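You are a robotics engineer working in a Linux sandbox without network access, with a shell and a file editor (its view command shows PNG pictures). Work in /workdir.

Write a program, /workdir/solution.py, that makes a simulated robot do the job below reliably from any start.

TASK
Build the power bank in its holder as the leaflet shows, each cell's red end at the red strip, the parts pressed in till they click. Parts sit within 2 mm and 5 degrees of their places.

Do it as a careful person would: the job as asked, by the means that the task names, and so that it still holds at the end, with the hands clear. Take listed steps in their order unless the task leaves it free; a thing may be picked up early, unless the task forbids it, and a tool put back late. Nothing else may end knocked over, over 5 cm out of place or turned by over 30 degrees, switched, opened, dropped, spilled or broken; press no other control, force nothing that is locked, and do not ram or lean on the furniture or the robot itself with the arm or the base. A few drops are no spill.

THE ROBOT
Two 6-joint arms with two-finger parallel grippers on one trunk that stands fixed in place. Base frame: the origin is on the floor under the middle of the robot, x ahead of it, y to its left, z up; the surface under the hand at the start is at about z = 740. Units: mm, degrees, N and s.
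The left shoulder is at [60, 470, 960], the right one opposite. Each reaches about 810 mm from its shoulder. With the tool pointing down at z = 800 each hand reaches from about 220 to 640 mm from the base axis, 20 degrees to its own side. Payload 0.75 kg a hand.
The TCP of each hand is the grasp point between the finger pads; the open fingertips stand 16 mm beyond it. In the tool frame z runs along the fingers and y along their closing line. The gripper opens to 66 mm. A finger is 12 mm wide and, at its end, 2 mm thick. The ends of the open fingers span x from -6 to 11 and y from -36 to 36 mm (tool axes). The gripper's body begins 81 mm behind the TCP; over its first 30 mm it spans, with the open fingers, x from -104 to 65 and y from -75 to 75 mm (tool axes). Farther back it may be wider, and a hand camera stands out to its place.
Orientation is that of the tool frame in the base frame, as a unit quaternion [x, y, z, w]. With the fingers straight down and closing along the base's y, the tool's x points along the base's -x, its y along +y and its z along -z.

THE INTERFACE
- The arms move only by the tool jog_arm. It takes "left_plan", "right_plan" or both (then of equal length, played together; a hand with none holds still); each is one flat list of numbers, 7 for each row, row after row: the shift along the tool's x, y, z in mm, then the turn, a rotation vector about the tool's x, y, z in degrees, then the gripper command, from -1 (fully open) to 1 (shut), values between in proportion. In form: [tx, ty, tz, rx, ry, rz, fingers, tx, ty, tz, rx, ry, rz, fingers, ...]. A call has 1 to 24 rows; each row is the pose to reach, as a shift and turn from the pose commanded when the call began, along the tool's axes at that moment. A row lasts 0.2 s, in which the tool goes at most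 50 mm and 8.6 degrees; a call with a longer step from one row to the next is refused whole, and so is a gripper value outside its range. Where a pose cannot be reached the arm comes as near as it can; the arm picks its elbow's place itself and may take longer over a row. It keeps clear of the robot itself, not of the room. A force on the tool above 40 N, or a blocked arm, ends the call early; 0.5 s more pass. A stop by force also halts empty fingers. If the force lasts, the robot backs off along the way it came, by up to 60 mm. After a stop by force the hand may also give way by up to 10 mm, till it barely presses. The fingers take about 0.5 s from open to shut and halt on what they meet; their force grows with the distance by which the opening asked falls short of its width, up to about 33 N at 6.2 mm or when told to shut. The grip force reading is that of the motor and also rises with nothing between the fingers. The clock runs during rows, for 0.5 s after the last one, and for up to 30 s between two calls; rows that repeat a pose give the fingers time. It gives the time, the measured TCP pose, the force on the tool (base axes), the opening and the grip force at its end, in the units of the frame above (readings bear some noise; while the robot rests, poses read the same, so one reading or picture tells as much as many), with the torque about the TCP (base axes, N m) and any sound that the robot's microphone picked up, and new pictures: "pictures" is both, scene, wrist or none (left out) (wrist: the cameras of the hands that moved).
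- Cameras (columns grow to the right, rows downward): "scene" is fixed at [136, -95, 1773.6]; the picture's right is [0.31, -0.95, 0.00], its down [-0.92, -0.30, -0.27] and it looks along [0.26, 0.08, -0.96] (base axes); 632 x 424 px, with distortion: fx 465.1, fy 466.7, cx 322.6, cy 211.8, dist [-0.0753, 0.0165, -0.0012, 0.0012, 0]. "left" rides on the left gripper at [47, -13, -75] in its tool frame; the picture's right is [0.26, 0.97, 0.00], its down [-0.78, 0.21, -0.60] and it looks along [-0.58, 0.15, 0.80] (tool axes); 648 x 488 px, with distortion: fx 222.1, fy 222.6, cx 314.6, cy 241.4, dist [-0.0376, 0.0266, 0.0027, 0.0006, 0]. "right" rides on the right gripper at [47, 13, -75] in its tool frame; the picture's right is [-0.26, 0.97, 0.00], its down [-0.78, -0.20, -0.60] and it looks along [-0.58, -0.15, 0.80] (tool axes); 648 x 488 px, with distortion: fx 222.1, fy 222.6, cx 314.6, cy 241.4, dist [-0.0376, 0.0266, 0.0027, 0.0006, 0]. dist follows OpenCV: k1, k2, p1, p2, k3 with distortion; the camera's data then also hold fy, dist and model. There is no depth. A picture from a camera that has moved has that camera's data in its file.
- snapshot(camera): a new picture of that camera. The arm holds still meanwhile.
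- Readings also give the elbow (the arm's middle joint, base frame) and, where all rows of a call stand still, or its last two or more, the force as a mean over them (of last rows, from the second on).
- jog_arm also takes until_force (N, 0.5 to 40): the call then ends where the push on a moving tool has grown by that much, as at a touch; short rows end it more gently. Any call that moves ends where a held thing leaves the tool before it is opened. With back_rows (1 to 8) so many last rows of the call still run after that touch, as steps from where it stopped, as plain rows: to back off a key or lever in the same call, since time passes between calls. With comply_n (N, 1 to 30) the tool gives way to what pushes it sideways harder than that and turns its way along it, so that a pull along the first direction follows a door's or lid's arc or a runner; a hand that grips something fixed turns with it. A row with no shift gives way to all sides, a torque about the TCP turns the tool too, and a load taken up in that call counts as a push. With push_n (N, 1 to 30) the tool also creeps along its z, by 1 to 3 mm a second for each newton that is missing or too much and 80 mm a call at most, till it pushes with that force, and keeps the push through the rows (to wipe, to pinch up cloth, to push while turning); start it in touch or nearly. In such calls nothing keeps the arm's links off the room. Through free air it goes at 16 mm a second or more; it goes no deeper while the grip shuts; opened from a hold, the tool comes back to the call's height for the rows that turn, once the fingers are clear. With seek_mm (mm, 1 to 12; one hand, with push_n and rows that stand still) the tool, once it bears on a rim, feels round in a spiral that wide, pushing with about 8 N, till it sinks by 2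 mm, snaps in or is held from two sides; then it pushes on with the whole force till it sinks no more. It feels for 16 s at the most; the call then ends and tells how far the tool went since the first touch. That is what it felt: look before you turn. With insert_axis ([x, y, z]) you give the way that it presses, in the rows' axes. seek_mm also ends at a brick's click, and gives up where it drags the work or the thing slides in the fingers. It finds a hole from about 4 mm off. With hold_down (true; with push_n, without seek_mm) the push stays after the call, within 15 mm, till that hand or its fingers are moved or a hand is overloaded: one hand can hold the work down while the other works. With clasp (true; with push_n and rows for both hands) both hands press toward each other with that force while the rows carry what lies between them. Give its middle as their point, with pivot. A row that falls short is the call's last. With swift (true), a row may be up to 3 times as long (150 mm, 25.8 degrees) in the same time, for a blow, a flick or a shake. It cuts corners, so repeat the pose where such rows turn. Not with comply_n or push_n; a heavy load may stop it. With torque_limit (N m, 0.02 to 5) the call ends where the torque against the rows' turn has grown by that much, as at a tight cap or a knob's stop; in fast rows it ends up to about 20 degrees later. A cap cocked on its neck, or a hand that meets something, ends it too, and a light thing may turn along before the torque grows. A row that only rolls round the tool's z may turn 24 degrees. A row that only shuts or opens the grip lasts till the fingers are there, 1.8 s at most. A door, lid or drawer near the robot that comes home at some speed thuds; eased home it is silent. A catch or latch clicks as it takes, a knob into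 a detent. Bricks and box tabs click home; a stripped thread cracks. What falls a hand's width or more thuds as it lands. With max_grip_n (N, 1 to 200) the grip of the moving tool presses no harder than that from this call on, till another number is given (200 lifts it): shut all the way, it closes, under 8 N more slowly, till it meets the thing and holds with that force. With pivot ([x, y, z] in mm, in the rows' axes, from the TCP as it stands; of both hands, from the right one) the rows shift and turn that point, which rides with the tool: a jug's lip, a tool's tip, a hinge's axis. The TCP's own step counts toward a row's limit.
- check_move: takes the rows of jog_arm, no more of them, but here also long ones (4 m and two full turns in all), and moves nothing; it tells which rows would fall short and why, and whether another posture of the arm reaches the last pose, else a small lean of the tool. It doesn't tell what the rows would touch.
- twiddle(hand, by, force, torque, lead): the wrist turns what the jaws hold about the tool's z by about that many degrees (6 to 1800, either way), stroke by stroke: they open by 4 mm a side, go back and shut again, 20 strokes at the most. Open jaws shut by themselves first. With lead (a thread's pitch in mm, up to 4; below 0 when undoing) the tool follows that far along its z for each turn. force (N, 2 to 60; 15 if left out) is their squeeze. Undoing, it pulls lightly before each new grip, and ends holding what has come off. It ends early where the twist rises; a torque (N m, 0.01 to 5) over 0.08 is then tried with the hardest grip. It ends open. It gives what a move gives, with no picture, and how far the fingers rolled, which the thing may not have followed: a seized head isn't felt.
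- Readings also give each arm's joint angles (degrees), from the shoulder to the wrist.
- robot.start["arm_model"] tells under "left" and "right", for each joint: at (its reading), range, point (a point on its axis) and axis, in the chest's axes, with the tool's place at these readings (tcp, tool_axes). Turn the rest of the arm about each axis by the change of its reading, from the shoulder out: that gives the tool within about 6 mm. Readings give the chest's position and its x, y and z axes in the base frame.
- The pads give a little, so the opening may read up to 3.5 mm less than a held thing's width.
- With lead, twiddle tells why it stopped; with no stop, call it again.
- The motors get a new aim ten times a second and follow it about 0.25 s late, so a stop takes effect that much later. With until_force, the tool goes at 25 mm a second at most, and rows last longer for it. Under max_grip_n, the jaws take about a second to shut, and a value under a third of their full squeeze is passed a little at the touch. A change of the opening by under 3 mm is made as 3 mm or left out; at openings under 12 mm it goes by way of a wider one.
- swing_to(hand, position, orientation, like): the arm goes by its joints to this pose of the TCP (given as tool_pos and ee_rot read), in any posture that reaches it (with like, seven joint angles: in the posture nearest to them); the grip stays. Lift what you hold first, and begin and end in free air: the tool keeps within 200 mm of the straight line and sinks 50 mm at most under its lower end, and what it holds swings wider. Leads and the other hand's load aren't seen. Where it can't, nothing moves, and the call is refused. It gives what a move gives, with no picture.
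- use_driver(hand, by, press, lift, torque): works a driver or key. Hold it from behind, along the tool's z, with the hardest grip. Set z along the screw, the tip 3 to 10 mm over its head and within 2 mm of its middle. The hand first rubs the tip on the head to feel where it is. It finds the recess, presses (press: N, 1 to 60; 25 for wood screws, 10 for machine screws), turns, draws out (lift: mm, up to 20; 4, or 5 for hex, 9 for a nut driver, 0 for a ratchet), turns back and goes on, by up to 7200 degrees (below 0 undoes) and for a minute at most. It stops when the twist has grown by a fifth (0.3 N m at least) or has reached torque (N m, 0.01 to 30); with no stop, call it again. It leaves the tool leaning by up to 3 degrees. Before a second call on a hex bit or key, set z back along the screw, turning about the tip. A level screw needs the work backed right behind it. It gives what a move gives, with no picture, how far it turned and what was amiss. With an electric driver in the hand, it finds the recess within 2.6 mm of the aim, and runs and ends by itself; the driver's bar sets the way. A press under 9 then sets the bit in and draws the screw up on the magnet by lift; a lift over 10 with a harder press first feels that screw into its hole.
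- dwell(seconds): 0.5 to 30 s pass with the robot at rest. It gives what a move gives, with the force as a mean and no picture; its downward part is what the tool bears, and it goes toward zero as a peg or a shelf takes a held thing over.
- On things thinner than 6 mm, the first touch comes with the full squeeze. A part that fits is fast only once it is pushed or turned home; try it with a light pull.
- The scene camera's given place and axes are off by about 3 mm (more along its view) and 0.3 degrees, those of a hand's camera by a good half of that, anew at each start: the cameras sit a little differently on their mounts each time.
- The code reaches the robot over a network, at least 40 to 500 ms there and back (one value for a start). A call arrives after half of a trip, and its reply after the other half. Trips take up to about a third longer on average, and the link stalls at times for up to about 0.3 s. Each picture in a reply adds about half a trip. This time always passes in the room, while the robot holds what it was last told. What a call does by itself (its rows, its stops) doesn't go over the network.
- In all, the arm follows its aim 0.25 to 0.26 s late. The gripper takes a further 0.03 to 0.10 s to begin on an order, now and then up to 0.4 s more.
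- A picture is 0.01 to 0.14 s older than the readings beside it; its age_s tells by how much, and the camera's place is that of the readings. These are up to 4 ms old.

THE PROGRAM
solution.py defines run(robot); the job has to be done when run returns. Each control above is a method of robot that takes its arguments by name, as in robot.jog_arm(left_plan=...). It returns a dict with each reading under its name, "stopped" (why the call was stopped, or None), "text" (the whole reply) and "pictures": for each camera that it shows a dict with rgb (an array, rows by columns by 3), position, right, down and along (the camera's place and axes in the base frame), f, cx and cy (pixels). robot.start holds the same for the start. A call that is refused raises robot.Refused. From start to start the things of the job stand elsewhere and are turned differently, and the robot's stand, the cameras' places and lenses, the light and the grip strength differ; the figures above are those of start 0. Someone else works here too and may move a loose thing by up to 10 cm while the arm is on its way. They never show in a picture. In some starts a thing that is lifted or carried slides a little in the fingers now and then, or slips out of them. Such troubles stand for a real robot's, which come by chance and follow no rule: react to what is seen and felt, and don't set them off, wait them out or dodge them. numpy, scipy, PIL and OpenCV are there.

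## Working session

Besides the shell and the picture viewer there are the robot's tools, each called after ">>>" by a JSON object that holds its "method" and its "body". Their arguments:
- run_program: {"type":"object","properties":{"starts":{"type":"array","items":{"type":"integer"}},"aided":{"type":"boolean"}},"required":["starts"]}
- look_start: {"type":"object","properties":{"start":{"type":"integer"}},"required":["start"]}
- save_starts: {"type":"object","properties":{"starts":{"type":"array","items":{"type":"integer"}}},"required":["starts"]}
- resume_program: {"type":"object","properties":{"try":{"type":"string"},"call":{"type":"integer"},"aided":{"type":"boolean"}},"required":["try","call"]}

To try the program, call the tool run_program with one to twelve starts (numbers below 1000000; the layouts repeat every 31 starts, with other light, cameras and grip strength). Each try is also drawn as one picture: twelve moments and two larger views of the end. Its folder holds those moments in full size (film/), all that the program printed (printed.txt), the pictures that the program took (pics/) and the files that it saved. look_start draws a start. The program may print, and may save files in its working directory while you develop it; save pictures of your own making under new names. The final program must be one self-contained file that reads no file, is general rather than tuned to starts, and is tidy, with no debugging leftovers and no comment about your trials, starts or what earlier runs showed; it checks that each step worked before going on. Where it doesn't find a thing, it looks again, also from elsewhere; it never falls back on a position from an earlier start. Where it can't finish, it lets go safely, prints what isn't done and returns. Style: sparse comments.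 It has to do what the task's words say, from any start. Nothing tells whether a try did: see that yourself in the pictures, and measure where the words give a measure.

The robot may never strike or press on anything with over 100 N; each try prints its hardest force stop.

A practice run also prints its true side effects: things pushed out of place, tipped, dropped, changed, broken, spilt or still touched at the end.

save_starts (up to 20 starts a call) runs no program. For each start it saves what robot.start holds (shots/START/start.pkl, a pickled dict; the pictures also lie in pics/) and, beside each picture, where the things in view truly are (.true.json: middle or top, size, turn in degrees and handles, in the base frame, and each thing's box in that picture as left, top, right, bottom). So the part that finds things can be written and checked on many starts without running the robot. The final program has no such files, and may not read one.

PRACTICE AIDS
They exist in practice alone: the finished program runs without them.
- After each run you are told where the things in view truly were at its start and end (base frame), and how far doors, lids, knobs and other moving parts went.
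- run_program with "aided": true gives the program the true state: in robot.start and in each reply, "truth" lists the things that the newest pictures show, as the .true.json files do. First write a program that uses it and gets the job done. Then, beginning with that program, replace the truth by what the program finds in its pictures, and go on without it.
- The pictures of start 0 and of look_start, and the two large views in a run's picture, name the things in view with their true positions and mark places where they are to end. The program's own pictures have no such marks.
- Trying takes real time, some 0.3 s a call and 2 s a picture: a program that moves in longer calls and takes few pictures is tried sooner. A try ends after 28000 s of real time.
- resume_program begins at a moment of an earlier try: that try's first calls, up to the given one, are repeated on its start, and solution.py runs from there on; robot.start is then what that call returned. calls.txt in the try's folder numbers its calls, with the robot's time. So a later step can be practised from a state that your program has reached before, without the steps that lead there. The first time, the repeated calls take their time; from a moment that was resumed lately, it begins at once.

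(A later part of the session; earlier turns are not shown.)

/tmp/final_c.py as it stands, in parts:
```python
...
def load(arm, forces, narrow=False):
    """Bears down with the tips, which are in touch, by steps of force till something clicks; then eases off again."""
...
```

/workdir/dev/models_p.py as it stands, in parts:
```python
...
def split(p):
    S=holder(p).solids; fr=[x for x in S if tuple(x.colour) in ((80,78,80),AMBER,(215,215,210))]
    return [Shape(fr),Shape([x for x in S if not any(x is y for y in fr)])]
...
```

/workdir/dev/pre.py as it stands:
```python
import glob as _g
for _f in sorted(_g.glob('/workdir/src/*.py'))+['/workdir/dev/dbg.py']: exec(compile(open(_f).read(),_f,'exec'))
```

>>> {"method": "run_program", "body": {"starts": [1033,1034,1035,1036,1037,1038]}}

```text
start 1033: the program ran to its end; ended at 1782 s after 734 calls; force stops 2, the hardest at 41 N; side effects: none; picture: runs/118_start1033/film.png
truly, at the start (base frame, mm): red contact strip middle [578.0, 250.0, 754.0], turned -90.0 degrees; white contact strip middle [532.0, 250.0, 754.0], turned -90.0 degrees; protection board middle [549.0, -209.0, 754.0], turned -91.0 degrees; round cell middle [409.0, 308.0, 755.0], turned 167.0 degrees; round cell middle [355.0, 250.0, 755.0], turned 90.0 degrees; round cell middle [335.0, 105.0, 749.0], turned 102.0 degrees; round cell middle [453.0, 304.0, 755.0], turned -90.0 degrees; round cell middle [475.0, 248.0, 757.0], turned 67.0 degrees; round cell middle [470.0, 147.0, 752.0], turned -62.0 degrees; charger board middle [521.0, -291.0, 759.0], turned -95.0 degrees; charge gauge middle [390.0, -58.0, 745.0], turned 26.0 degrees; power button middle [663.0, -272.0, 744.0], turned -22.0 degrees; torch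 module middle [316.0, -267.0, 745.0], turned -66.0 degrees; upper shell middle [310.0, -35.0, 767.0], turned -92.0 degrees; parts board middle [460.0, 250.0, 746.0], turned -90.0 degrees; thumb nut middle [400.0, 395.0, 758.0], turned -90.0 degrees
truly, at the end (base frame, mm): upper shell middle [485.0, 15.0, 773.0], turned -90.0 degrees; thumb nut middle [400.0, 445.0, 758.0], turned -90.0 degrees; thumb nut middle [400.0, 495.0, 758.0], turned -90.0 degrees; thumb nut middle [400.0, 395.0, 758.0], turned -90.0 degrees; rubber cushion middle [448.0, 445.0, 755.0], turned -90.0 degrees; thumb nut middle [400.0, 545.0, 758.0], turned -90.0 degrees; rubber cushion middle [448.0, 495.0, 755.0], turned -90.0 degrees; stop peg middle [492.0, 495.0, 760.0], turned -90.0 degrees; rubber cushion middle [448.0, 395.0, 755.0], turned -90.0 degrees; rubber cushion middle [448.0, 545.0, 755.0], turned -90.0 degrees; stop peg middle [492.0, 545.0, 760.0], turned -90.0 degrees; parts board middle [490.0, 470.0, 748.0], turned -90.0 degrees; cross bar middle [535.0, 470.0, 759.0], turned 0.0 degrees; cross bar middle [579.0, 470.0, 759.0], turned 0.0 degrees; parts board middle [460.0, 249.0, 746.0], turned -90.0 degrees; clamp base middle [475.0, 695.0, 770.0], turned -90.0 degrees
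The power bank is built.

start 1034: the program ran to its end; ended at 1817 s after 696 calls; force stops 1, the hardest at 40 N; side effects: none; picture: runs/118_start1034/film.png
truly, at the start (base frame, mm): red contact strip middle [597.0, 238.0, 754.0], turned -92.0 degrees; white contact strip middle [551.0, 240.0, 754.0], turned -92.0 degrees; protection board middle [577.0, -169.0, 754.0], turned -85.0 degrees; round cell middle [376.0, 299.0, 755.0], turned -92.0 degrees; round cell middle [374.0, 245.0, 755.0], turned 88.0 degrees; round cell middle [291.0, 283.0, 749.0], turned -177.0 degrees; round cell middle [474.0, 296.0, 755.0], turned -92.0 degrees; round cell middle [472.0, 242.0, 755.0], turned -92.0 degrees; round cell middle [400.0, 51.0, 749.0], turned 88.0 degrees; charger board middle [558.0, -255.0, 759.0], turned -88.0 degrees; charge gauge middle [356.0, -181.0, 745.0], turned -161.0 degrees; power button middle [322.0, -233.0, 744.0], turned -55.0 degrees; torch module middle [389.0, 33.0, 745.0], turned 169.0 degrees; upper shell middle [318.0, -10.0, 767.0], turned -94.0 degrees; parts board middle [318.0, -10.0, 756.0], turned -93.0 degrees; parts board middle [479.0, 242.0, 746.0], turned -92.0 degrees
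truly, at the end (base frame, mm): upper shell middle [485.0, 15.0, 773.0], turned -90.0 degrees; thumb nut middle [400.0, 445.0, 758.0], turned -90.0 degrees; thumb nut middle [400.0, 495.0, 758.0], turned -90.0 degrees; thumb nut middle [400.0, 395.0, 758.0], turned -90.0 degrees; thumb nut middle [400.0, 545.0, 758.0], turned -90.0 degrees; rubber cushion middle [448.0, 445.0, 755.0], turned -90.0 degrees; rubber cushion middle [448.0, 495.0, 755.0], turned -90.0 degrees; stop peg middle [492.0, 445.0, 760.0], turned -90.0 degrees; stop peg middle [492.0, 495.0, 760.0], turned -90.0 degrees; rubber cushion middle [448.0, 395.0, 755.0], turned -90.0 degrees; rubber cushion middle [448.0, 545.0, 755.0], turned -90.0 degrees; stop peg middle [492.0, 395.0, 760.0], turned -90.0 degrees; stop peg middle [492.0, 545.0, 760.0], turned -90.0 degrees; parts board middle [490.0, 470.0, 748.0], turned -90.0 degrees; cross bar middle [535.0, 470.0, 759.0], turned 0.0 degrees; cross bar middle [579.0, 470.0, 759.0], turned 0.0 degrees
The power bank is built.

start 1035: the program ran to its end; ended at 1830 s after 722 calls; force stops 2, the hardest at 40 N; side effects: none; picture: runs/118_start1035/film.png
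truly, at the start (base frame, mm): red contact strip middle [587.0, 284.0, 754.0], turned -94.0 degrees; white contact strip middle [541.0, 288.0, 754.0], turned -94.0 degrees; protection board middle [562.0, -120.0, 754.0], turned -85.0 degrees; round cell middle [304.0, 353.0, 753.0], turned -107.0 degrees; round cell middle [443.0, 272.0, 755.0], turned -106.0 degrees; round cell middle [238.0, 204.0, 749.0], turned 34.0 degrees; round cell middle [466.0, 348.0, 755.0], turned -94.0 degrees; round cell middle [462.0, 294.0, 755.0], turned -94.0 degrees; round cell middle [506.0, 225.0, 755.0], turned 165.0 degrees; charger board middle [542.0, -206.0, 759.0], turned -89.0 degrees; charge gauge middle [396.0, -146.0, 751.0], turned -179.0 degrees; power button middle [327.0, -171.0, 744.0], turned 156.0 degrees; torch module middle [267.0, -80.0, 745.0], turned 142.0 degrees; upper shell middle [320.0, 61.0, 767.0], turned -104.0 degrees; parts board middle [469.0, 293.0, 746.0], turned -94.0 degrees; lower shell middle [485.0, 65.0, 762.0], turned -90.0 degrees
truly, at the end (base frame, mm): upper shell middle [484.0, 65.0, 773.0], turned -90.0 degrees; thumb nut middle [400.0, 495.0, 758.0], turned -90.0 degrees; thumb nut middle [400.0, 445.0, 758.0], turned -90.0 degrees; thumb nut middle [400.0, 545.0, 758.0], turned -90.0 degrees; rubber cushion middle [448.0, 495.0, 755.0], turned -90.0 degrees; rubber cushion middle [448.0, 445.0, 755.0], turned -90.0 degrees; stop peg middle [492.0, 495.0, 760.0], turned -90.0 degrees; stop peg middle [492.0, 445.0, 760.0], turned -90.0 degrees; rubber cushion middle [448.0, 545.0, 755.0], turned -90.0 degrees; stop peg middle [492.0, 545.0, 760.0], turned -90.0 degrees; thumb nut middle [400.0, 595.0, 758.0], turned -90.0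 degrees; parts board middle [490.0, 520.0, 748.0], turned -90.0 degrees; rubber cushion middle [448.0, 595.0, 755.0], turned -90.0 degrees; cross bar middle [535.0, 520.0, 759.0], turned 0.0 degrees; cross bar middle [579.0, 520.0, 759.0], turned 0.0 degrees; parts board middle [469.0, 293.0, 746.0], turned -94.0 degrees
The power bank is built.

start 1036: the program ran to its end; ended at 1806 s after 777 calls; force stops 0; side effects: none; picture: runs/118_start1036/film.png
truly, at the start (base frame, mm): red contact strip middle [628.0, 200.0, 754.0], turned -90.0 degrees; white contact strip middle [582.0, 200.0, 754.0], turned -90.0 degrees; protection board middle [629.0, -208.0, 754.0], turned -83.0 degrees; round cell middle [322.0, 276.0, 749.0], turned 49.0 degrees; round cell middle [405.0, 200.0, 755.0], turned 90.0 degrees; round cell middle [362.0, 145.0, 755.0], turned 99.0 degrees; round cell middle [470.0, 311.0, 749.0], turned -89.0 degrees; round cell middle [518.0, 195.0, 757.0], turned 66.0 degrees; round cell middle [488.0, 106.0, 754.0], turned 53.0 degrees; charger board middle [613.0, -294.0, 759.0], turned -86.0 degrees; charge gauge middle [526.0, -243.0, 751.0], turned -131.0 degrees; power button middle [347.0, -236.0, 744.0], turned -77.0 degrees; upper shell middle [352.0, -14.0, 767.0], turned -90.0 degrees; lower shell middle [535.0, -35.0, 762.0], turned -90.0 degrees; parts board middle [510.0, 200.0, 746.0], turned -90.0 degrees; thumb nut middle [450.0, 345.0, 758.0], turned -90.0 degrees
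truly, at the end (base frame, mm): upper shell middle [535.0, -35.0, 773.0], turned -90.0 degrees; thumb nut middle [450.0, 395.0, 758.0], turned -90.0 degrees; rubber cushion middle [498.0, 495.0, 755.0], turned -90.0 degrees; thumb nut middle [450.0, 345.0, 758.0], turned -90.0 degrees; rubber cushion middle [498.0, 395.0, 755.0], turned -90.0 degrees; stop peg middle [542.0, 495.0, 760.0], turned -90.0 degrees; stop peg middle [542.0, 445.0, 760.0], turned -90.0 degrees; stop peg middle [542.0, 395.0, 760.0], turned -90.0 degrees; rubber cushion middle [498.0, 345.0, 755.0], turned -90.0 degrees; parts board middle [540.0, 420.0, 748.0], turned -90.0 degrees; stop peg middle [542.0, 345.0, 760.0], turned -90.0 degrees; cross bar middle [585.0, 420.0, 759.0], turned 0.0 degrees; clamp base middle [525.0, 645.0, 770.0], turned -90.0 degrees; cross bar middle [629.0, 420.0, 759.0], turned 0.0 degrees; parts board middle [562.0, -252.0, 747.0], turned -82.0 degrees; parts board middle [509.0, 201.0, 746.0], turned -90.0 degrees
The power bank is built.

start 1037: the program ran to its end; ended at 2132 s after 840 calls; force stops 1, the hardest at 41 N; side effects: none; picture: runs/118_start1037/film.png
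truly, at the start (base frame, mm): red contact strip middle [601.0, 233.0, 754.0], turned -94.0 degrees; white contact strip middle [555.0, 236.0, 754.0], turned -94.0 degrees; protection board middle [579.0, -174.0, 754.0], turned -86.0 degrees; round cell middle [382.0, 303.0, 755.0], turned -94.0 degrees; round cell middle [297.0, 304.0, 749.0], turned -172.0 degrees; round cell middle [282.0, 165.0, 749.0], turned 49.0 degrees; round cell middle [492.0, 287.0, 757.0], turned -121.0 degrees; round cell middle [476.0, 242.0, 755.0], turned -94.0 degrees; round cell middle [450.0, 189.0, 757.0], turned 31.0 degrees; charger board middle [557.0, -259.0, 759.0], turned -90.0 degrees; charge gauge middle [614.0, -45.0, 745.0], turned -160.0 degrees; power button middle [465.0, -321.0, 744.0], turned -140.0 degrees; torch module middle [605.0, -336.0, 745.0], turned 50.0 degrees; upper shell middle [334.0, -84.0, 767.0], turned -92.0 degrees; parts board middle [483.0, 241.0, 746.0], turned -94.0 degrees; lower shell middle [485.0, 15.0, 762.0], turned -90.0 degrees
truly, at the end (base frame, mm): upper shell middle [485.0, 15.0, 773.0], turned -90.0 degrees; thumb nut middle [400.0, 495.0, 758.0], turned -90.0 degrees; thumb nut middle [400.0, 445.0, 758.0], turned -90.0 degrees; thumb nut middle [400.0, 545.0, 758.0], turned -90.0 degrees; thumb nut middle [400.0, 395.0, 758.0], turned -90.0 degrees; rubber cushion middle [448.0, 495.0, 755.0], turned -90.0 degrees; rubber cushion middle [448.0, 445.0, 755.0], turned -90.0 degrees; stop peg middle [492.0, 495.0, 760.0], turned -90.0 degrees; stop peg middle [492.0, 445.0, 760.0], turned -90.0 degrees; rubber cushion middle [448.0, 545.0, 755.0], turned -90.0 degrees; rubber cushion middle [448.0, 395.0, 755.0], turned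 -90.0 degrees; stop peg middle [492.0, 545.0, 760.0], turned -90.0 degrees; stop peg middle [492.0, 395.0, 760.0], turned -90.0 degrees; parts board middle [490.0, 470.0, 748.0], turned -90.0 degrees; cross bar middle [535.0, 470.0, 759.0], turned 0.0 degrees; cross bar middle [579.0, 470.0, 759.0], turned 0.0 degrees
The power bank is built.

start 1038: the program ran to its end; ended at 2178 s after 887 calls; force stops 6, the hardest at 43 N; side effects: none; picture: runs/118_start1038/film.png
truly, at the start (base frame, mm): red contact strip middle [628.0, 200.0, 754.0], turned -90.0 degrees; white contact strip middle [582.0, 200.0, 754.0], turned -90.0 degrees; protection board middle [564.0, -212.0, 754.0], turned -83.0 degrees; round cell middle [318.0, 248.0, 749.0], turned 51.0 degrees; round cell middle [317.0, 195.0, 749.0], turned -45.0 degrees; round cell middle [405.0, 146.0, 755.0], turned -90.0 degrees; round cell middle [453.0, 260.0, 755.0], turned -156.0 degrees; round cell middle [503.0, 200.0, 755.0], turned -90.0 degrees; round cell middle [434.0, 55.0, 749.0], turned 66.0 degrees; charger board middle [546.0, -298.0, 759.0], turned -87.0 degrees; charge gauge middle [656.0, -303.0, 745.0], turned -123.0 degrees; power button middle [635.0, -259.0, 744.0], turned 107.0 degrees; torch module middle [448.0, -32.0, 745.0], turned -57.0 degrees; upper shell middle [372.0, -44.0, 767.0], turned -95.0 degrees; thumb nut middle [450.0, 345.0, 758.0], turned -90.0 degrees; rubber cushion middle [498.0, 345.0, 755.0], turned -90.0 degrees
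truly, at the end (base frame, mm): upper shell middle [535.0, -35.0, 773.0], turned -90.0 degrees; thumb nut middle [450.0, 495.0, 758.0], turned -90.0 degrees; thumb nut middle [450.0, 445.0, 758.0], turned -90.0 degrees; thumb nut middle [450.0, 395.0, 758.0], turned -90.0 degrees; rubber cushion middle [498.0, 495.0, 755.0], turned -90.0 degrees; rubber cushion middle [498.0, 445.0, 755.0], turned -90.0 degrees; rubber cushion middle [498.0, 395.0, 755.0], turned -90.0 degrees; thumb nut middle [450.0, 345.0, 758.0], turned -90.0 degrees; stop peg middle [542.0, 495.0, 760.0], turned -90.0 degrees; stop peg middle [542.0, 445.0, 760.0], turned -90.0 degrees; stop peg middle [542.0, 395.0, 760.0], turned -90.0 degrees; rubber cushion middle [498.0, 345.0, 755.0], turned -90.0 degrees; parts board middle [540.0, 420.0, 748.0], turned -90.0 degrees; stop peg middle [542.0, 345.0, 760.0], turned -90.0 degrees; cross bar middle [585.0, 420.0, 759.0], turned 0.0 degrees; clamp base middle [525.0, 645.0, 770.0], turned -90.0 degrees
The power bank is built.
```

```bash
cd /workdir && for d in runs/117_* runs/118_*; do echo "== $d: $(cat $d/printed.txt | tr '\n' '|' | cut -c1-300)"; echo "   clicks: $(grep -ci click $d/calls.txt) thuds: $(grep -ci thud $d/calls.txt)"; done; ls runs/118_start1033 runs/118_start1033/film; head -5 runs/118_start1033/calls.txt | cut -c1-300; cat /tmp/m.py; cat /tmp/chk.py
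```

```text
== runs/117_start1027: The power bank is built.|
   clicks: 0 thuds: 0
== runs/117_start1028: The power bank is built.|
   clicks: 0 thuds: 0
== runs/117_start1029: The power bank is built.|
   clicks: 0 thuds: 0
== runs/117_start1030: The power bank is built.|
   clicks: 0 thuds: 0
== runs/117_start1031: The power bank is built.|
   clicks: 0 thuds: 0
== runs/117_start1032: Stopped, since no cell was found.|Not put in: cell, lid.|
   clicks: 0 thuds: 0
== runs/118_start1033: The power bank is built.|
   clicks: 0 thuds: 0
== runs/118_start1034: The power bank is built.|
   clicks: 0 thuds: 0
== runs/118_start1035: The power bank is built.|
   clicks: 0 thuds: 0
== runs/118_start1036: The power bank is built.|
   clicks: 0 thuds: 0
== runs/118_start1037: The power bank is built.|
   clicks: 0 thuds: 0
== runs/118_start1038: The power bank is built.|
   clicks: 0 thuds: 0
runs/118_start1033:
calls.txt
film
film.png
pics
printed.txt
solution.py

runs/118_start1033/film:
00_0s.png
01_48s.png
02_116s.png
03_199s.png
04_284s.png
05_444s.png
06_615s.png
07_945s.png
08_1104s.png
09_1293s.png
10_1592s.png
11_1782s.png
1 0.8 s swing_to
2 4.4 s jog_arm
3 6.0 s jog_arm
4 7.6 s jog_arm
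5 9.3 s jog_arm
import glob,cv2,numpy as np,sys
run,a,b=sys.argv[1],int(sys.argv[2]),int(sys.argv[3]); cols=int(sys.argv[4]) if len(sys.argv)>4 else 8; w=1920//cols if cols>3 else 520
fs=sorted([f for f in glob.glob(f'/workdir/runs/{run}/pics/*.png') if a<=int(f.split('/')[-1].split('_')[0])<=b],key=lambda f:int(f.split('/')[-1].split('_')[0]))
ims=[]
for f in fs:
    im=cv2.imread(f)
    if 'scene' not in f: im=im[::-1,::-1]
    im=cv2.resize(np.ascontiguousarray(im),(w,w*3//4),interpolation=cv2.INTER_AREA); cv2.putText(im,f.split('/')[-1][:-4],(3,14),0,0.5,(0,255,255),1); ims.append(im)
while len(ims)%cols: ims.append(ims[0]*0)
cv2.imwrite('/tmp/v.png',np.vstack([np.hstack(ims[i:i+cols]) for i in range(0,len(ims),cols)])); print(len(fs))
exec(open('/workdir/dev/pre.py').read())
for d in sorted(sum([_g.glob('/workdir/runs/'+a) for a in sys.argv[1:]],[])):
    run=d.split('/')[-1]
    if not os.path.exists(d+'/states.pkl'): continue
    D=pickle.load(open(d+'/log.pkl','rb')); last={}
    for i,(n,k,r) in enumerate(D['log']):
        T=r.get('truth') if r.get('pictures') else None
        if not T: continue
        s=[t for t in T if t['name']=='lower shell']
        if not s: continue
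        S=flat(*s[0]['centre'][:2],TABLE,s[0]['yaw']+90)
        for j,(name,place) in enumerate(STEPS):
            c=apply(S@place,SHAPES[name].middle)
            for t in T:
                if NAMES.get(t['name'])==name and norm(c-t['centre'])<9: last[j]=(i,np.array(t['centre'])-c,t['tilt'],t['yaw']-s[0]['yaw'])
    out=[]
    for j,(name,_) in enumerate(STEPS):
        if j not in last: out.append(name[:2]+' ?'); continue
        i,o,t,y=last[j]
        y=0 if name=='button' else wrap(y) if name in('cell','lid','charger') else (y+45)%90-45
        out.append('%s %.1f/%d/%d'%(name[:2],norm(o),t,y))
    print(run[4:],' '.join(out))
```

View /workdir/runs/118_start1038/film.png

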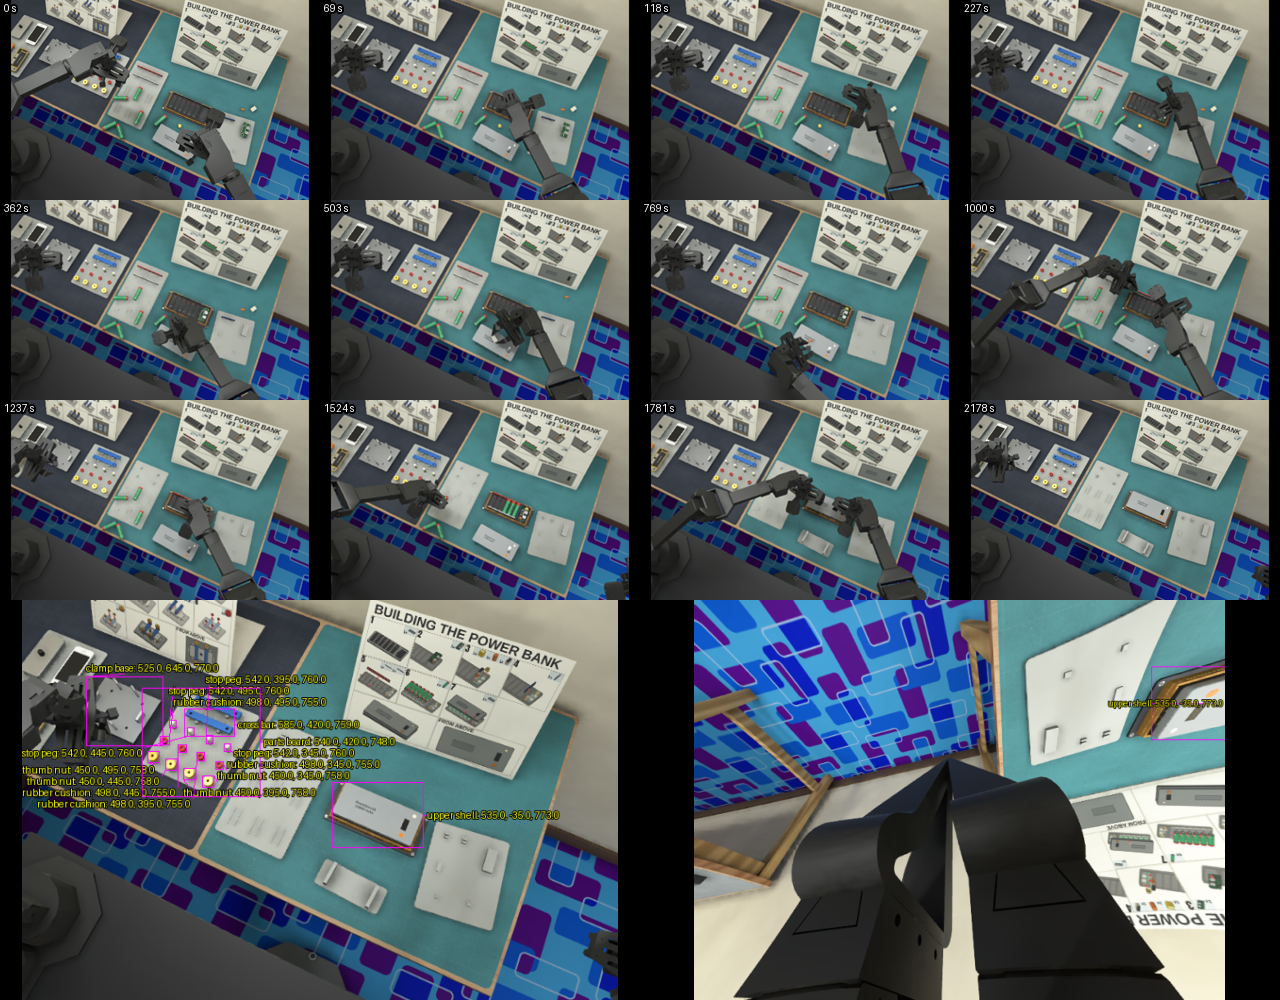

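```bash
cd /workdir && for d in runs/117_* runs/118_*; do echo "$d: $(ls $d/pics/*scene.png | xargs -n1 basename | sed 's/_scene.png//' | sort -n | tail -14 | tr '\n' ' ') | last: $(ls $d/pics/*.png | xargs -n1 basename | sort -n | tail -1)"; done; ls runs/118_start1033/pics | sort -n | tail -6; cat runs/118_start1033/pics/$(ls runs/118_start1033/pics | grep json | sort -n | tail -1) | head -30; cat src/j_job.py
```

```text
runs/117_start1027: 000  | last: 638_left.png
runs/117_start1028: 000  | last: 705_left.png
runs/117_start1029: 000  | last: 820_right.png
runs/117_start1030: 000  | last: 743_right.png
runs/117_start1031: 000  | last: 832_right.png
runs/117_start1032: 000  | last: 793_right.png
runs/118_start1033: 000  | last: 779_left.png
runs/118_start1034: 000  | last: 743_left.png
runs/118_start1035: 000  | last: 769_left.png
runs/118_start1036: 000  | last: 824_right.png
runs/118_start1037: 000  | last: 889_right.png
runs/118_start1038: 000  | last: 934_right.png
767_right.json
767_right.png
776_right.json
776_right.png
779_left.json
779_left.png
{"position": [426.5, 53.6, 865.8], "right": [0.565, 0.825, -0.0152], "down": [0.4999, -0.3275, 0.8019], "along": [0.6565, -0.4606, -0.5973], "f": 222.1, "cx": 314.6, "cy": 241.4, "fy": 222.6, "dist": [-0.0376, 0.0266, 0.0027, 0.0006, 0], "model": "radial", "age_s": 0.044}

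# ---------------------------------------------------------------- the job

def prepare(bench):
    """Calibrates the arms on the holder and finds the loose things."""
    for _ in range(3):
        with contextlib.suppress(Setback):
            for arm in bench.arms:
                arm.steady()
                bench.park(arm)
                bench.find_mount(arm)
            bench.find_holder()
            for arm in bench.arms:
                bench.tour(arm)
            views = bench.survey()
            bench.sight_afar(views)
            return bench.take_stock(views)
    raise GiveUp('the table could not be looked over')


def locate(bench, name):
    """The next loose part of a kind, made sure of by a close look."""
    for slant in ((0, 0), (0.6, 0), (0, 0.6), (0, -0.6), None):
        for _ in range(4):
            loose = [p for p in bench.parts if p.name == name and not p.seated]
            if not loose:
                break
            part = min(loose, key=lambda p: norm(p.middle - bench.holder.middle) + 500 * p.failures)
            if bench.examine(part):
                return part
            bench.parts.remove(part)
            bench.look_round(part.middle)
        if slant:
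            bench.take_stock(bench.survey(slant))
    raise GiveUp(f'no {name} was found')


def recover(bench):
    """Gets both hands into free air after a setback, and gives the parts that they have lost."""
    lost = []
    for arm in bench.arms:
        arm.push = np.zeros(3)
        if arm.held and (not gripped(arm) or arm.stops > 1 or arm.held is bench.other(arm).held and gripped(bench.other(arm))):
            part = arm.held
            let_go(arm, 14)
            lost += [part] * (part is not bench.other(arm).held)
    for arm in sorted(bench.arms, key=lambda arm: arm.held is not None):
        if arm.tip[2] < TABLE + 70:
            rise(arm, 40)
        arm.steady()
        if not arm.held:
            bench.park(arm)
    return lost


def missing_clicks(bench):
    return sum(p.seated and not p.kind.thin for p in bench.parts) - bench.link.clicks


def lies_in(part, place):
    off = overhang(part, part.kind.likes(place, part.T))
    return norm(off[:, :2]).max() < 6 and off[:, 2].max() < 15


def fallen_in(bench, name, place):
    """A small part that is lost, if it stands in its socket."""
    if KINDS[name].small and not bench.named(name):
        part = Part(name, place)
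        bench.parts.append(part)
        if in_place(bench, part):
            return part
        bench.parts.remove(part)
    return None


def put_in(bench, name, place):
    """Takes a part to its place step by step, planning anew after each, till it is seated."""
    part, amiss, stuck, bench.tried = None, False, 0, []
    for _ in range(40):
        try:
            if amiss:
                part, amiss = None, False
                for lost in recover(bench):
                    bench.parts.remove(lost)
                    bench.look_round(lost.middle * (1, 1, 0) + Z * TABLE)
                    if 0 < sum(p.name == lost.name for p in bench.parts) < lost.kind.count:  # unseen, it would get knocked about
                        bench.take_stock(bench.survey())
            if not bench.named('lid'):
                locate(bench, 'lid')
            bearer, goal = next((arm for arm in bench.arms if arm.held), None), bench.shell.T @ place
            part = bearer.held if bearer else part or fallen_in(bench, name, goal) or locate(bench, name)
            if name == 'lid':
                return close(bench, part, place)
            if not bearer and lies_in(part, goal) and (missing_clicks(bench) < 0 or not part.kind.thin and press_home(bench, part, goal)):
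                part.T, part.seated = goal, True
                return
            steps = None if part.propped and not stuck else Planner(bench, part, goal).plan()
            if bearer and (steps is None or part.failures > 1):
                set_down(bench, bearer)
                part.failures, part = 0, None
            elif steps is None:
                part.failures += 1
                if part.failures > 1:
                    stuck += not (part.kind.small and fetch(bench, part) or nudge_lid(bench, part) or
                                  (part.prone or not part.kind.thin) and shove(bench, part))
                    part.failures = 1
                if stuck > 2:
                    raise GiveUp(f'there is no way to take the {name} to its place')
                part = None
            else:
                step = steps[0]
                bench.tried += [(s.arm, leaned(s.T @ s.grip, s.lean)) for s in (step, step.taker) if s]
                bench.park(bench.other(step.arm))
                {'pick': pick, 'rest': rest, 'pass': hand_over, 'seat': seat}[step.what](bench, part, step)
                if part.seated:
                    return
        except (Setback, ValueError):  # the latter where a fit has nothing to go by
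            amiss = True
        if any(arm.stops > 4 for arm in bench.arms):
            raise GiveUp('a hand is caught')
    raise GiveUp(f'the {name} would not go in')


def look_over(bench):
    """After a pop: presses home again what still lies in its place, and takes the others for lost."""
    seated = sorted((p for p in bench.parts if p.seated and not p.kind.thin), key=lambda p: (p.name == 'charger', -p.middle[1]))
    for part in seated:
        with contextlib.suppress(Setback):
            covered = part.name == 'charger' and any(p.name == 'gauge' and p.seated for p in bench.parts)
            if missing_clicks(bench) > 0 and not covered:
                recover(bench)
                if in_place(bench, part):
                    press_home(bench, part, part.T, tries=1)
                else:
                    bench.parts.remove(part)
                    bench.look_round(part.middle)


def undone(bench):
    """The steps whose parts are not in their places."""
    return [(name, place) for name, place in STEPS if not any(
        p.seated and p.name == name and norm(p.middle - apply(bench.shell.T @ place, p.shape.middle)) < 10 for p in bench.parts)]


def build(bench):
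    prepare(bench)
    for _ in range(2 * len(STEPS)):
        put_in(bench, *undone(bench)[0])
        if not undone(bench):
            return
        look_over(bench)


def withdraw(bench):
    """Leaves the hands empty and clear of the work."""
    for _ in range(3):
        try:
            recover(bench)
            for arm in bench.arms:
                if arm.held:
                    set_down(bench, arm)
                    bench.park(arm)
            return
        except Setback:
            continue


def run(robot):
    bench = Bench(robot)
    try:
        build(bench)
    except (GiveUp, Setback) as trouble:
        print(f'Stopped, since {trouble}.')
    withdraw(bench)
    if undone(bench):
        print(f'Not put in: {", ".join(name for name, _ in undone(bench))}.')
    else:
        print('The power bank is built' + (', but a part in it has come loose.' if missing_clicks(bench) > 0 else '.'))
```

```bash
cd /workdir && cat > /tmp/inside.py <<'EOF'
import glob,json,cv2,numpy as np,sys
H={1027:None}
runs={'117_start1029':None}
import re
centres=eval(sys.argv[1])
out=[]
for run,(cx,cy) in centres.items():
    fs=sorted(glob.glob(f'/workdir/runs/{run}/pics/*_[lr]*.png'),key=lambda f:int(f.split('/')[-1].split('_')[0]))[-70:]
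    best=[]
    for f in fs:
        c=json.load(open(f[:-4]+'.json')); im=cv2.imread(f)
        R=np.array([c['right'],c['down'],c['along']]); p=np.array(c['position'])
        if p[2]<860: continue
        s=2.4
        v,u=np.mgrid[0:int(130*s),0:int(230*s)]
        P=np.stack([cx+65-v/s,cy+115-u/s,np.full(u.shape,768.)],-1)
        q=(P-p)@R.T
        if q[...,2].min()<10: continue
        x,y=q[...,0]/q[...,2],q[...,1]/q[...,2]; r2=x*x+y*y; k=c['dist']; d=1+k[0]*r2+k[1]*r2*r2
        w=cv2.remap(im,(c['f']*x*d+c['cx']).astype('f4'),(c['fy']*y*d+c['cy']).astype('f4'),cv2.INTER_CUBIC)
        h=cv2.cvtColor(w,cv2.COLOR_BGR2HSV)[int(25*s):int(105*s),int(30*s):int(200*s)]
        g=((h[...,0]>48)&(h[...,0]<80)&(h[...,1]>90)&(h[...,2]>60)).sum()
        best.append((g,f,w))
    g,f,w=max(best,key=lambda b:b[0])
    cv2.putText(w,run[9:]+' '+f.split('/')[-1][:-4],(3,16),0,0.55,(0,255,255),2); out.append(w)
while len(out)%3: out.append(out[0]*0)
cv2.imwrite('/tmp/v.png',np.vstack([np.hstack(out[i:i+3]) for i in range(0,len(out),3)]))
EOF
python - <<'EOF'
import glob,pickle
for n in range(1027,1039): print(n,n%31,end=' | ')
import os
print(); print(os.listdir('/workdir/shots')[:40])
EOF
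python - <<'EOF'
import glob,json
for n in range(1027,1039):
    l=n%31
    r=None
    for f in glob.glob(f'/workdir/shots/{l}/**/*.true.json',recursive=True):
        t=json.load(open(f))
        t=t if isinstance(t,list) else t.get('things',t)
        for x in t:
            if 'lower shell' in str(x.get('name')): r=x.get('centre')
    print(n,l,r)
EOF
```

```text
1027 4 | 1028 5 | 1029 6 | 1030 7 | 1031 8 | 1032 9 | 1033 10 | 1034 11 | 1035 12 | 1036 13 | 1037 14 | 1038 15 | 
['3', '23', '33', '8', '5', '17', '26', '27', '21', '9', '2', '11', '25', '13', '6', '14', '19', '29', '30', '24', '7', '0', '31', '22', '20', '10', '18', '15', '32', '12', '16', '4', '1', '28']
1027 4 [485.0, 65.0, 762.0]
1028 5 None
1029 6 None
1030 7 [535.0, -35.0, 762.0]
1031 8 None
1032 9 [485.0, -35.0, 762.0]
1033 10 None
1034 11 None
1035 12 [485.0, 65.0, 762.0]
1036 13 None
1037 14 None
1038 15 [535.0, -35.0, 762.0]
```

```bash
cd /workdir && python - <<'EOF'
import glob,json
for n in (1028,1029,1031):
    l=n%31
    for f in glob.glob(f'/workdir/shots/{l}/**/*.true.json',recursive=True):
        t=json.load(open(f))
        t=t if isinstance(t,list) else t.get('things',t)
        print(n,[(x['name'],x['centre']) for x in t if x['name'] in('cross bar','holder','clamp base','thumb nut','lower shell')][:6])
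EOF
```

```text
1028 [('thumb nut', [400.0, 445.0, 758.0])]
1028 [('thumb nut', [400.0, 445.0, 758.0])]
1028 [('thumb nut', [400.0, 445.0, 758.0])]
1029 []
1029 []
1029 []
1031 [('thumb nut', [450.0, 345.0, 758.0])]
1031 [('thumb nut', [450.0, 345.0, 758.0])]
1031 [('thumb nut', [450.0, 345.0, 758.0])]
```

```bash
cd /workdir && python - <<'EOF'
import glob,pickle
for d in glob.glob('/workdir/runs/*_start*'):
    n=int(d.split('start')[-1])
    if n%31 in (5,6,8) and glob.glob(d+'/log.pkl'):
        try:
            D=pickle.load(open(d+'/log.pkl','rb'))
            for _,_,r in D['log']:
                s=[t for t in (r.get('truth') or []) if t['name']=='lower shell']
                if s: print(n%31,d,s[0]['centre']); break
        except Exception as e: pass
EOF
```

```text
8 /workdir/runs/066_start8 [535.0, -35.0, 762.0]
5 /workdir/runs/089_start253 [485.0, 65.0, 762.0]
6 /workdir/runs/060_start6 [535.0, -35.0, 762.0]
6 /workdir/runs/059_start6 [535.0, -35.0, 762.0]
5 /workdir/runs/052_start5 [485.0, 65.0, 762.0]
6 /workdir/runs/109_start347 [535.0, -35.0, 762.0]
5 /workdir/runs/079_start129 [485.0, 65.0, 762.0]
5 /workdir/runs/019_start5 [485.0, 65.0, 762.0]
6 /workdir/runs/063_start6 [535.0, -35.0, 762.0]
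6 /workdir/runs/089_start254 [535.0, -35.0, 762.0]
6 /workdir/runs/080_start161 [535.0, -35.0, 762.0]
8 /workdir/runs/052_start8 [535.0, -35.0, 762.0]
8 /workdir/runs/051_start8 [535.0, -35.0, 762.0]
8 /workdir/runs/080_start163 [535.0, -35.0, 762.0]
6 /workdir/runs/076_start68 [535.0, -35.0, 762.0]
5 /workdir/runs/061_start5 [485.0, 65.0, 762.0]
6 /workdir/runs/052_start6 [535.0, -35.0, 762.0]
5 /workdir/runs/109_start346 [485.0, 65.0, 762.0]
5 /workdir/runs/060_start5 [485.0, 65.0, 762.0]
8 /workdir/runs/093_start318 [535.0, -35.0, 762.0]
8 /workdir/runs/109_start349 [535.0, -35.0, 762.0]
8 /workdir/runs/060_start8 [535.0, -35.0, 762.0]
5 /workdir/runs/051_start5 [485.0, 65.0, 762.0]
5 /workdir/runs/064_start5 [485.0, 65.0, 762.0]
6 /workdir/runs/051_start6 [535.0, -35.0, 762.0]
```

```bash
cd /workdir && python /tmp/inside.py "{'117_start1029':(535,-35),'117_start1030':(535,-35),'117_start1031':(535,-35),'118_start1033':(485,15),'118_start1034':(485,15),'118_start1035':(485,65),'118_start1036':(535,-35),'118_start1037':(485,15),'118_start1038':(535,-35)}"
```

```text
(no output)
```

View /tmp/v.png

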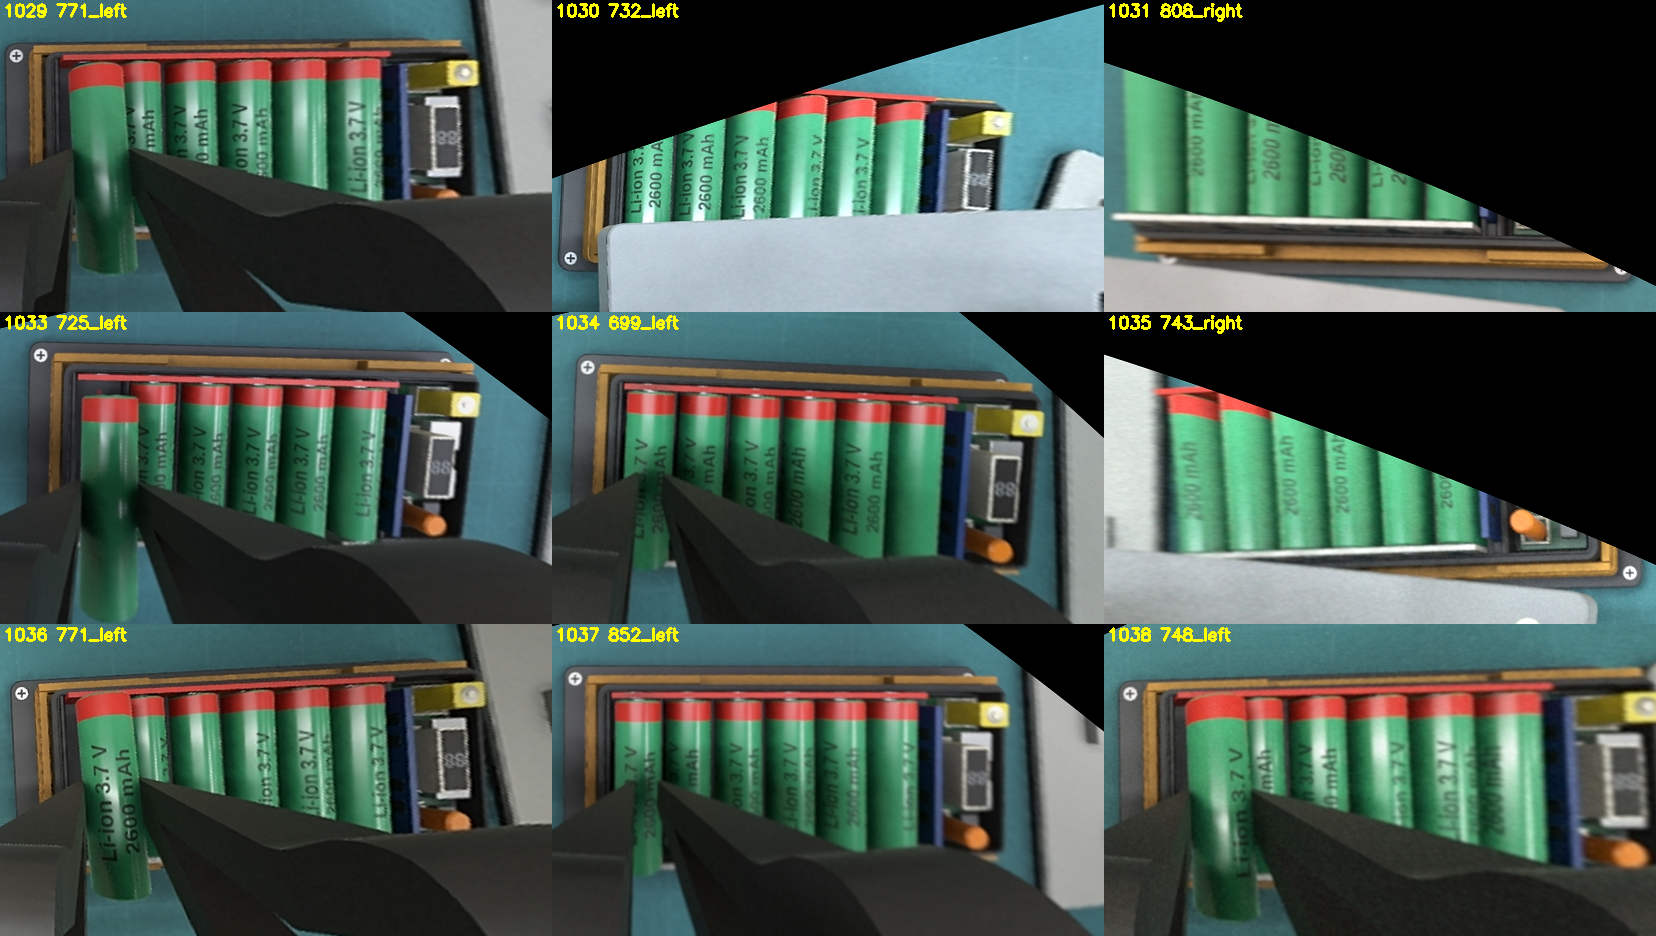

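```bash
cd /workdir && sed -n '690,887p' runs/118_start1038/calls.txt | awk '{printf "%s:%s %s; ", $1,$2,substr($0,index($0,$4))} END{print ""}' | sed 's/jog_arm/j/g' | cut -c1-5000; python /tmp/m.py 118_start1038 760 940 8; cat src/i_lid.py
```

```text
690:1709.9 j; 691:1710.9 j; 692:1712.7 j; 693:1715.0 j; 694:1716.0 swing_to; 695:1717.6 j; 696:1720.0 j; 697:1721.3 j; 698:1722.7 j; 699:1724.0 j; 700:1726.2 j; 701:1727.6 j; 702:1728.7 j; 703:1731.1 j; 704:1733.5 j; 705:1736.7 j; 706:1740.6 j; 707:1745.3 j; 708:1748.1 j; 709:1750.6 j; 710:1752.6 j; 711:1754.6 j; 712:1757.0 j; 713:1760.7 j; 714:1766.2 j; 715:1769.6 j; 716:1772.5 j; 717:1775.3 j; 718:1777.9 j; 719:1781.0 j; 720:1784.2 j; 721:1788.4 j; 722:1793.0 j; 723:1797.5 j; 724:1803.3 j; 725:1809.0 j; 726:1811.0 j; 727:1813.1 j; 728:1814.5 j; 729:1815.8 j; 730:1817.2 j; 731:1819.0 j; 732:1820.4 j; 733:1821.8 j; 734:1823.1 j; 735:1824.5 j; 736:1825.9 j; 737:1827.5 j; 738:1829.8 j; 739:1830.9 swing_to; 740:1834.2 j; 741:1839.5 j; 742:1845.2 j; 743:1847.1 j; 744:1849.3 j; 745:1850.7 j; 746:1852.1 j; 747:1853.5 j; 748:1855.4 j; 749:1856.9 j; 750:1860.7 j; 751:1863.1 j; 752:1867.8 j; 753:1873.5 j; 754:1878.3 j; 755:1880.1 j; 756:1882.2 j; 757:1883.8 j; 758:1887.6 j; 759:1890.0 j; 760:1893.4 j; 761:1897.1 j; 762:1899.8 j; 763:1901.2 j; 764:1902.5 j; 765:1903.9 j; 766:1906.0 j; 767:1907.6 j; 768:1908.9 j; 769:1910.3 j; 770:1911.7 j; 771:1913.0 j; 772:1914.5 j; 773:1916.9 j; 774:1918.0 swing_to; 775:1921.3 j; 776:1925.0 j; 777:1927.2 j; 778:1928.5 j; 779:1929.9 j; 780:1931.2 j; 781:1933.4 j; 782:1935.0 j; 783:1938.7 j; 784:1941.0 j; 785:1944.5 j; 786:1948.2 j; 787:1950.2 j; 788:1951.5 j; 789:1952.9 j; 790:1954.9 j; 791:1956.3 j; 792:1957.6 j; 793:1959.0 j; 794:1960.4 j; 795:1961.7 j; 796:1963.6 j; 797:1965.9 j; 798:1967.0 swing_to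; 799:1970.5 j; 800:1975.8 j; 801:1981.5 j; 802:1982.7 j; 803:1984.6 j; 804:1986.0 j; 805:1988.1 j; 806:1989.7 j; 807:1993.6 j; 808:1996.0 j; 809:2000.7 j; 810:2006.5 j; 811:2011.3 j; 812:2013.2 j; 813:2014.6 j; 814:2016.5 j; 815:2018.1 j; 816:2021.9 j; 817:2024.3 j; 818:2027.5 j; 819:2031.2 j; 820:2033.3 j; 821:2034.6 j; 822:2036.0 j; 823:2037.4 j; 824:2039.3 j; 825:2040.7 j; 826:2042.1 j; 827:2043.4 j; 828:2044.8 j; 829:2046.1 j; 830:2047.4 j; 831:2049.8 j; 832:2050.9 swing_to; 833:2051.9 swing_to; 834:2057.1 j; 835:2062.5 j; 836:2067.3 j; 837:2073.2 j; 838:2077.8 j; 839:2079.9 j; 840:2081.3 j; 841:2083.2 j; 842:2084.8 j; 843:2088.6 j; 844:2091.0 j; 845:2094.5 j; 846:2098.3 j; 847:2100.6 j; 848:2102.0 j; 849:2103.3 j; 850:2104.7 j; 851:2106.5 j; 852:2108.0 j; 853:2109.5 j; 854:2110.8 j; 855:2112.2 j; 856:2113.6 j; 857:2115.3 j; 858:2117.7 j; 859:2118.7 swing_to; 860:2122.1 j; 861:2125.8 j; 862:2128.2 j; 863:2129.6 j; 864:2130.9 j; 865:2132.3 j; 866:2134.4 j; 867:2136.0 j; 868:2139.8 j; 869:2142.2 j; 870:2145.7 j; 871:2149.5 j; 872:2151.8 j; 873:2153.2 j; 874:2154.6 j; 875:2155.9 j; 876:2158.1 j; 877:2159.4 j; 878:2160.8 j; 879:2162.2 j; 880:2163.5 j; 881:2164.9 j; 882:2166.4 j; 883:2168.8 j; 884:2169.7 swing_to; 885:2172.1 j; 886:2173.1 swing_to; 887:2178.1 j; 
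50


# ---------------------------------------------------------------- the lid, which is too wide for one hand

CLASP = 6.0
STAND = Shape([box(-32, 32, -77, 77, -20, 11, PALE, True)], 20)


def clasp_for(bench, arm, lid, places):
    """The tool's pose in the lid's frame with the pad of the outer finger on the arm's own end of the lid."""
    options, around = [], bench.obstacles(lid)
    for tilt, lean, flip, up in itertools.product(range(16, 48, 4), range(-24, 25, 4), SIDES, (0, 3)):
        z = turn(-Y * lean) @ turn(-X * tilt * arm.sign) @ -Z
        x = unit(np.cross(z, Y)) * flip
        R = np.c_[x, np.cross(z, x), z]
        T = pose((0, 92 * arm.sign, 6 + up) - R @ (TIP + Y * OPEN / 2 * np.sign(R[1, 1]) * arm.sign), R)
        cost = strain(arm.joints_for(places @ T)).max() + (lean / 10) ** 2 + ((tilt - 15) / 15) ** 2 + (x[0] < 0) + 3 * up
        options += [(cost, T)] * bool(np.isfinite(cost))
    for room, (_, T) in itertools.product((1, -2), sorted(options, key=lambda option: option[0])):
        if all(clearance(h[2:], around) > room + 4 and clearance(h[:2], around) > room for h in (hand(P @ T, OPEN) for P in places)):
            return T
    raise GiveUp('the lid cannot be reached')


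def carry(holds, poses, step=8, pictures='wrist', free=True):
    """Takes both hands through poses of the lid; their push turns with it."""
    for arm in holds:
        arm.push = -poses[-1][:3, 1] * arm.sign * norm(arm.push)
    paths = {arm: [arm.tool] + [T @ hold for T in poses] for arm, hold in holds.items()}
    counts = [int(max(max(np.divide(gap(*tools[k:k + 2]), (step, 3))) for tools in paths.values())) + 2 for k in range(len(poses))]
    move({arm: arm.joints_for(np.array([blend(A, B, u) for A, B, n in zip(tools, tools[1:], counts) for u in np.arange(1, n + 1) / n]))
          for arm, tools in paths.items()}, pictures, free, 2)


def find_lid(bench, lid, holds, marks=()):
    """Fits the lid between the hands, corrects their poses by the marks, and gives their poses in its frame."""
    views, bodies = [bench.view(arm) for arm in bench.arms], bench.scene([lid, *marks])
    cameras = [view.T for view in views]
    T = blend(*(arm.tool @ inv(hold) for arm, hold in holds.items()), 0.5)
    span, own = bench.arms[0].tip - bench.arms[1].tip, np.subtract(*(apply(T @ hold, TIP) for hold in holds.values()))
    lid.T = turned(T, np.degrees(np.cross(unit(own), unit(span))), apply(T, lid.shape.middle))
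    for size in (1.5, 4):
        freedoms = [freedom([view], arm.tip, 0.6, 0.2) for view, arm in zip(views, bench.arms)]
        freedoms += [freedom([lid], lid.middle, size, lid.T[:3, :3].T * [[size / 2], [1.5 * size], [size / 2]])]
        freedoms += [freedom(views + [lid], lid.middle, (2, 2, 0), (0, 0, 0.6))] * bool(marks)
        Fit([(view, bodies) for view in views], freedoms, (int(10 * size), 8, 3))
        if share(lid) > 0.55:
            for arm, view, camera in zip(bench.arms, views, cameras):
                arm.local = view.T @ inv(camera) @ arm.local
            return {arm: inv(lid.T) @ arm.tool for arm in bench.arms}
    raise Setback('the lid is not between the hands')


def bear(bench, lid, force):
    """Changes the force with which the hands press on the lid's ends."""
    aims = {}
    for arm in bench.arms:
        push = -lid.T[:3, 1] * arm.sign * force
        aims[arm] = arm.aim + np.outer(np.r_[np.linspace(0, 1, 8)[1:], 1], arm.give(arm.q, push - arm.push))
        arm.push = push
    send(aims, 'wrist')


def lay_lid(bench, lid, place):
    """Carries the lid between both hands and sets it on the shell."""
    raised, above = flat(*lid.T[:2, 3], place[2, 3] + 28, heading(lid.T[:3, 0])), shifted(place, Z * 28)
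    places = np.array([lid.T, *(blend(raised, above, u) for u in np.linspace(0, 1, 7)), place])
    holds, marks = {arm: clasp_for(bench, arm, lid, places) for arm in bench.arms}, bench.landmarks()

    def backed(distance):
        return {arm: shifted(hold, Y * arm.sign * distance) for arm, hold in holds.items()}
    for arm in sorted(bench.arms, key=lambda arm: -arm.q[1]):
        arm.grip = OPEN
        bench.travel(arm, shifted(lid.T @ backed(10)[arm], Z * 30), 'wrist')
        if not take_bearing(bench, arm, [lid], 4):
            raise Setback('the lid is not where it was')
    carry(backed(6), [lid.T])
    if not all([take_bearing(bench, arm, [lid]) for arm in bench.arms]):
        raise Setback('the lid is not where it was')
    for distance in (3, 2.5, 0):
        carry(backed(distance), [lid.T], 2, 'none', distance > 0)
    bear(bench, lid, CLASP)
    holds = find_lid(bench, lid, holds)
    if abs(lid.T[2, 3] - TABLE - 20) < 4 and gap(lid.T, place)[0] > 50:
        bench.stands.append(Body(STAND, lid.T))
    carry(holds, [shifted(lid.T, Z * 18), raised], 5)
    for u in np.linspace(0, 1, int(gap(raised, above)[1] / 8) + 2)[1:]:
        holds = find_lid(bench, lid, holds)
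        carry(holds, [blend(raised, above, u)], 10)
    for height in (16, 8, 6, 6, 6, 6):
        holds = find_lid(bench, lid, holds, marks)
        off = overhang(lid, place)
        if np.abs(off[:, :2]).max() < 1.3 and off[:, 2].max() < 10:
            break
        carry(holds, [shifted(place, Z * height)], 3)
    carry(holds, [place], 2, free=False)
    holds = find_lid(bench, lid, holds, marks)
    bear(bench, lid, 0)
    carry(backed(10), [lid.T, shifted(lid.T, Z * 28)], 4, 'none', False)


def inspect_lid(bench, lid):
    view = bench.look(lid.middle, 150, X - Z)
    bench.shell.T = bench.holder.T
    Fit([(view, bench.scene([lid, bench.shell, bench.holder]))],
        [freedom([view], lid.middle, 3, 1), freedom([lid], lid.middle, (2.5, 2.5, 1), (0.5, 1, 1.5)),
         freedom([bench.shell], bench.shell.middle, (0.5, 0.5, 0), (0, 0, 0.25))], (20, 8, 4, 3))
    if share(lid) < 0.5:
        raise Setback('the lid is not on the shell')


def wipe(bench, lid, side, end):
    """Tips a corner of the lid that hangs over down beside the shell's lip, and draws it in against that."""
    corner, inner = apply(lid.T, [(side * 29, end * 82, 13), (0, end * 53, 13)])
    arm, T = pressing(bench, [corner, inner])
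    T = touch(bench, arm, T, [lid])
    for arm.push, shift in ((-4 * Z, 0), (2 * unit(inner - corner) - 4 * Z, 0.8)):
        glide(arm, shifted(T, (inner - corner) * shift), step=3, free=False)
    arm.push = np.zeros(3)
    rise(arm, 20)


def close(bench, lid, place):
    """Gets the lid onto the shell, squares it up and presses it home till it stays there."""
    if np.abs(overhang(lid, bench.shell.T @ place)).max() > 9:
        lay_lid(bench, lid, bench.shell.T @ place)
    wiped, clicked = 0, False
    for attempt in range(9):
        inspect_lid(bench, lid)
        off = overhang(lid, bench.shell.T @ place)
        if np.abs(off).max() > 9:
            raise Setback('the lid is not on the shell')
        if np.abs(off[:, :2]).max() > 0.9 and wiped < 2 or attempt and not wiped:
            end = int(off[:, 1].mean() > 0) if abs(off[:, 1].mean()) > 0.7 else np.abs(off[:, 0]).argmax()
            wipe(bench, lid, np.sign(off[end, 0]), SIDES[end])
            wiped += 1
        else:
            wiped, clicked = 0, press(bench, *pressing(bench, [apply(lid.T, Z * 13)]), [lid]) or clicked
            if missing_clicks(bench) < 0:
                break
    if not clicked and missing_clicks(bench) >= 0:
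        raise Setback('the lid does not click')
    lid.seated = True
```

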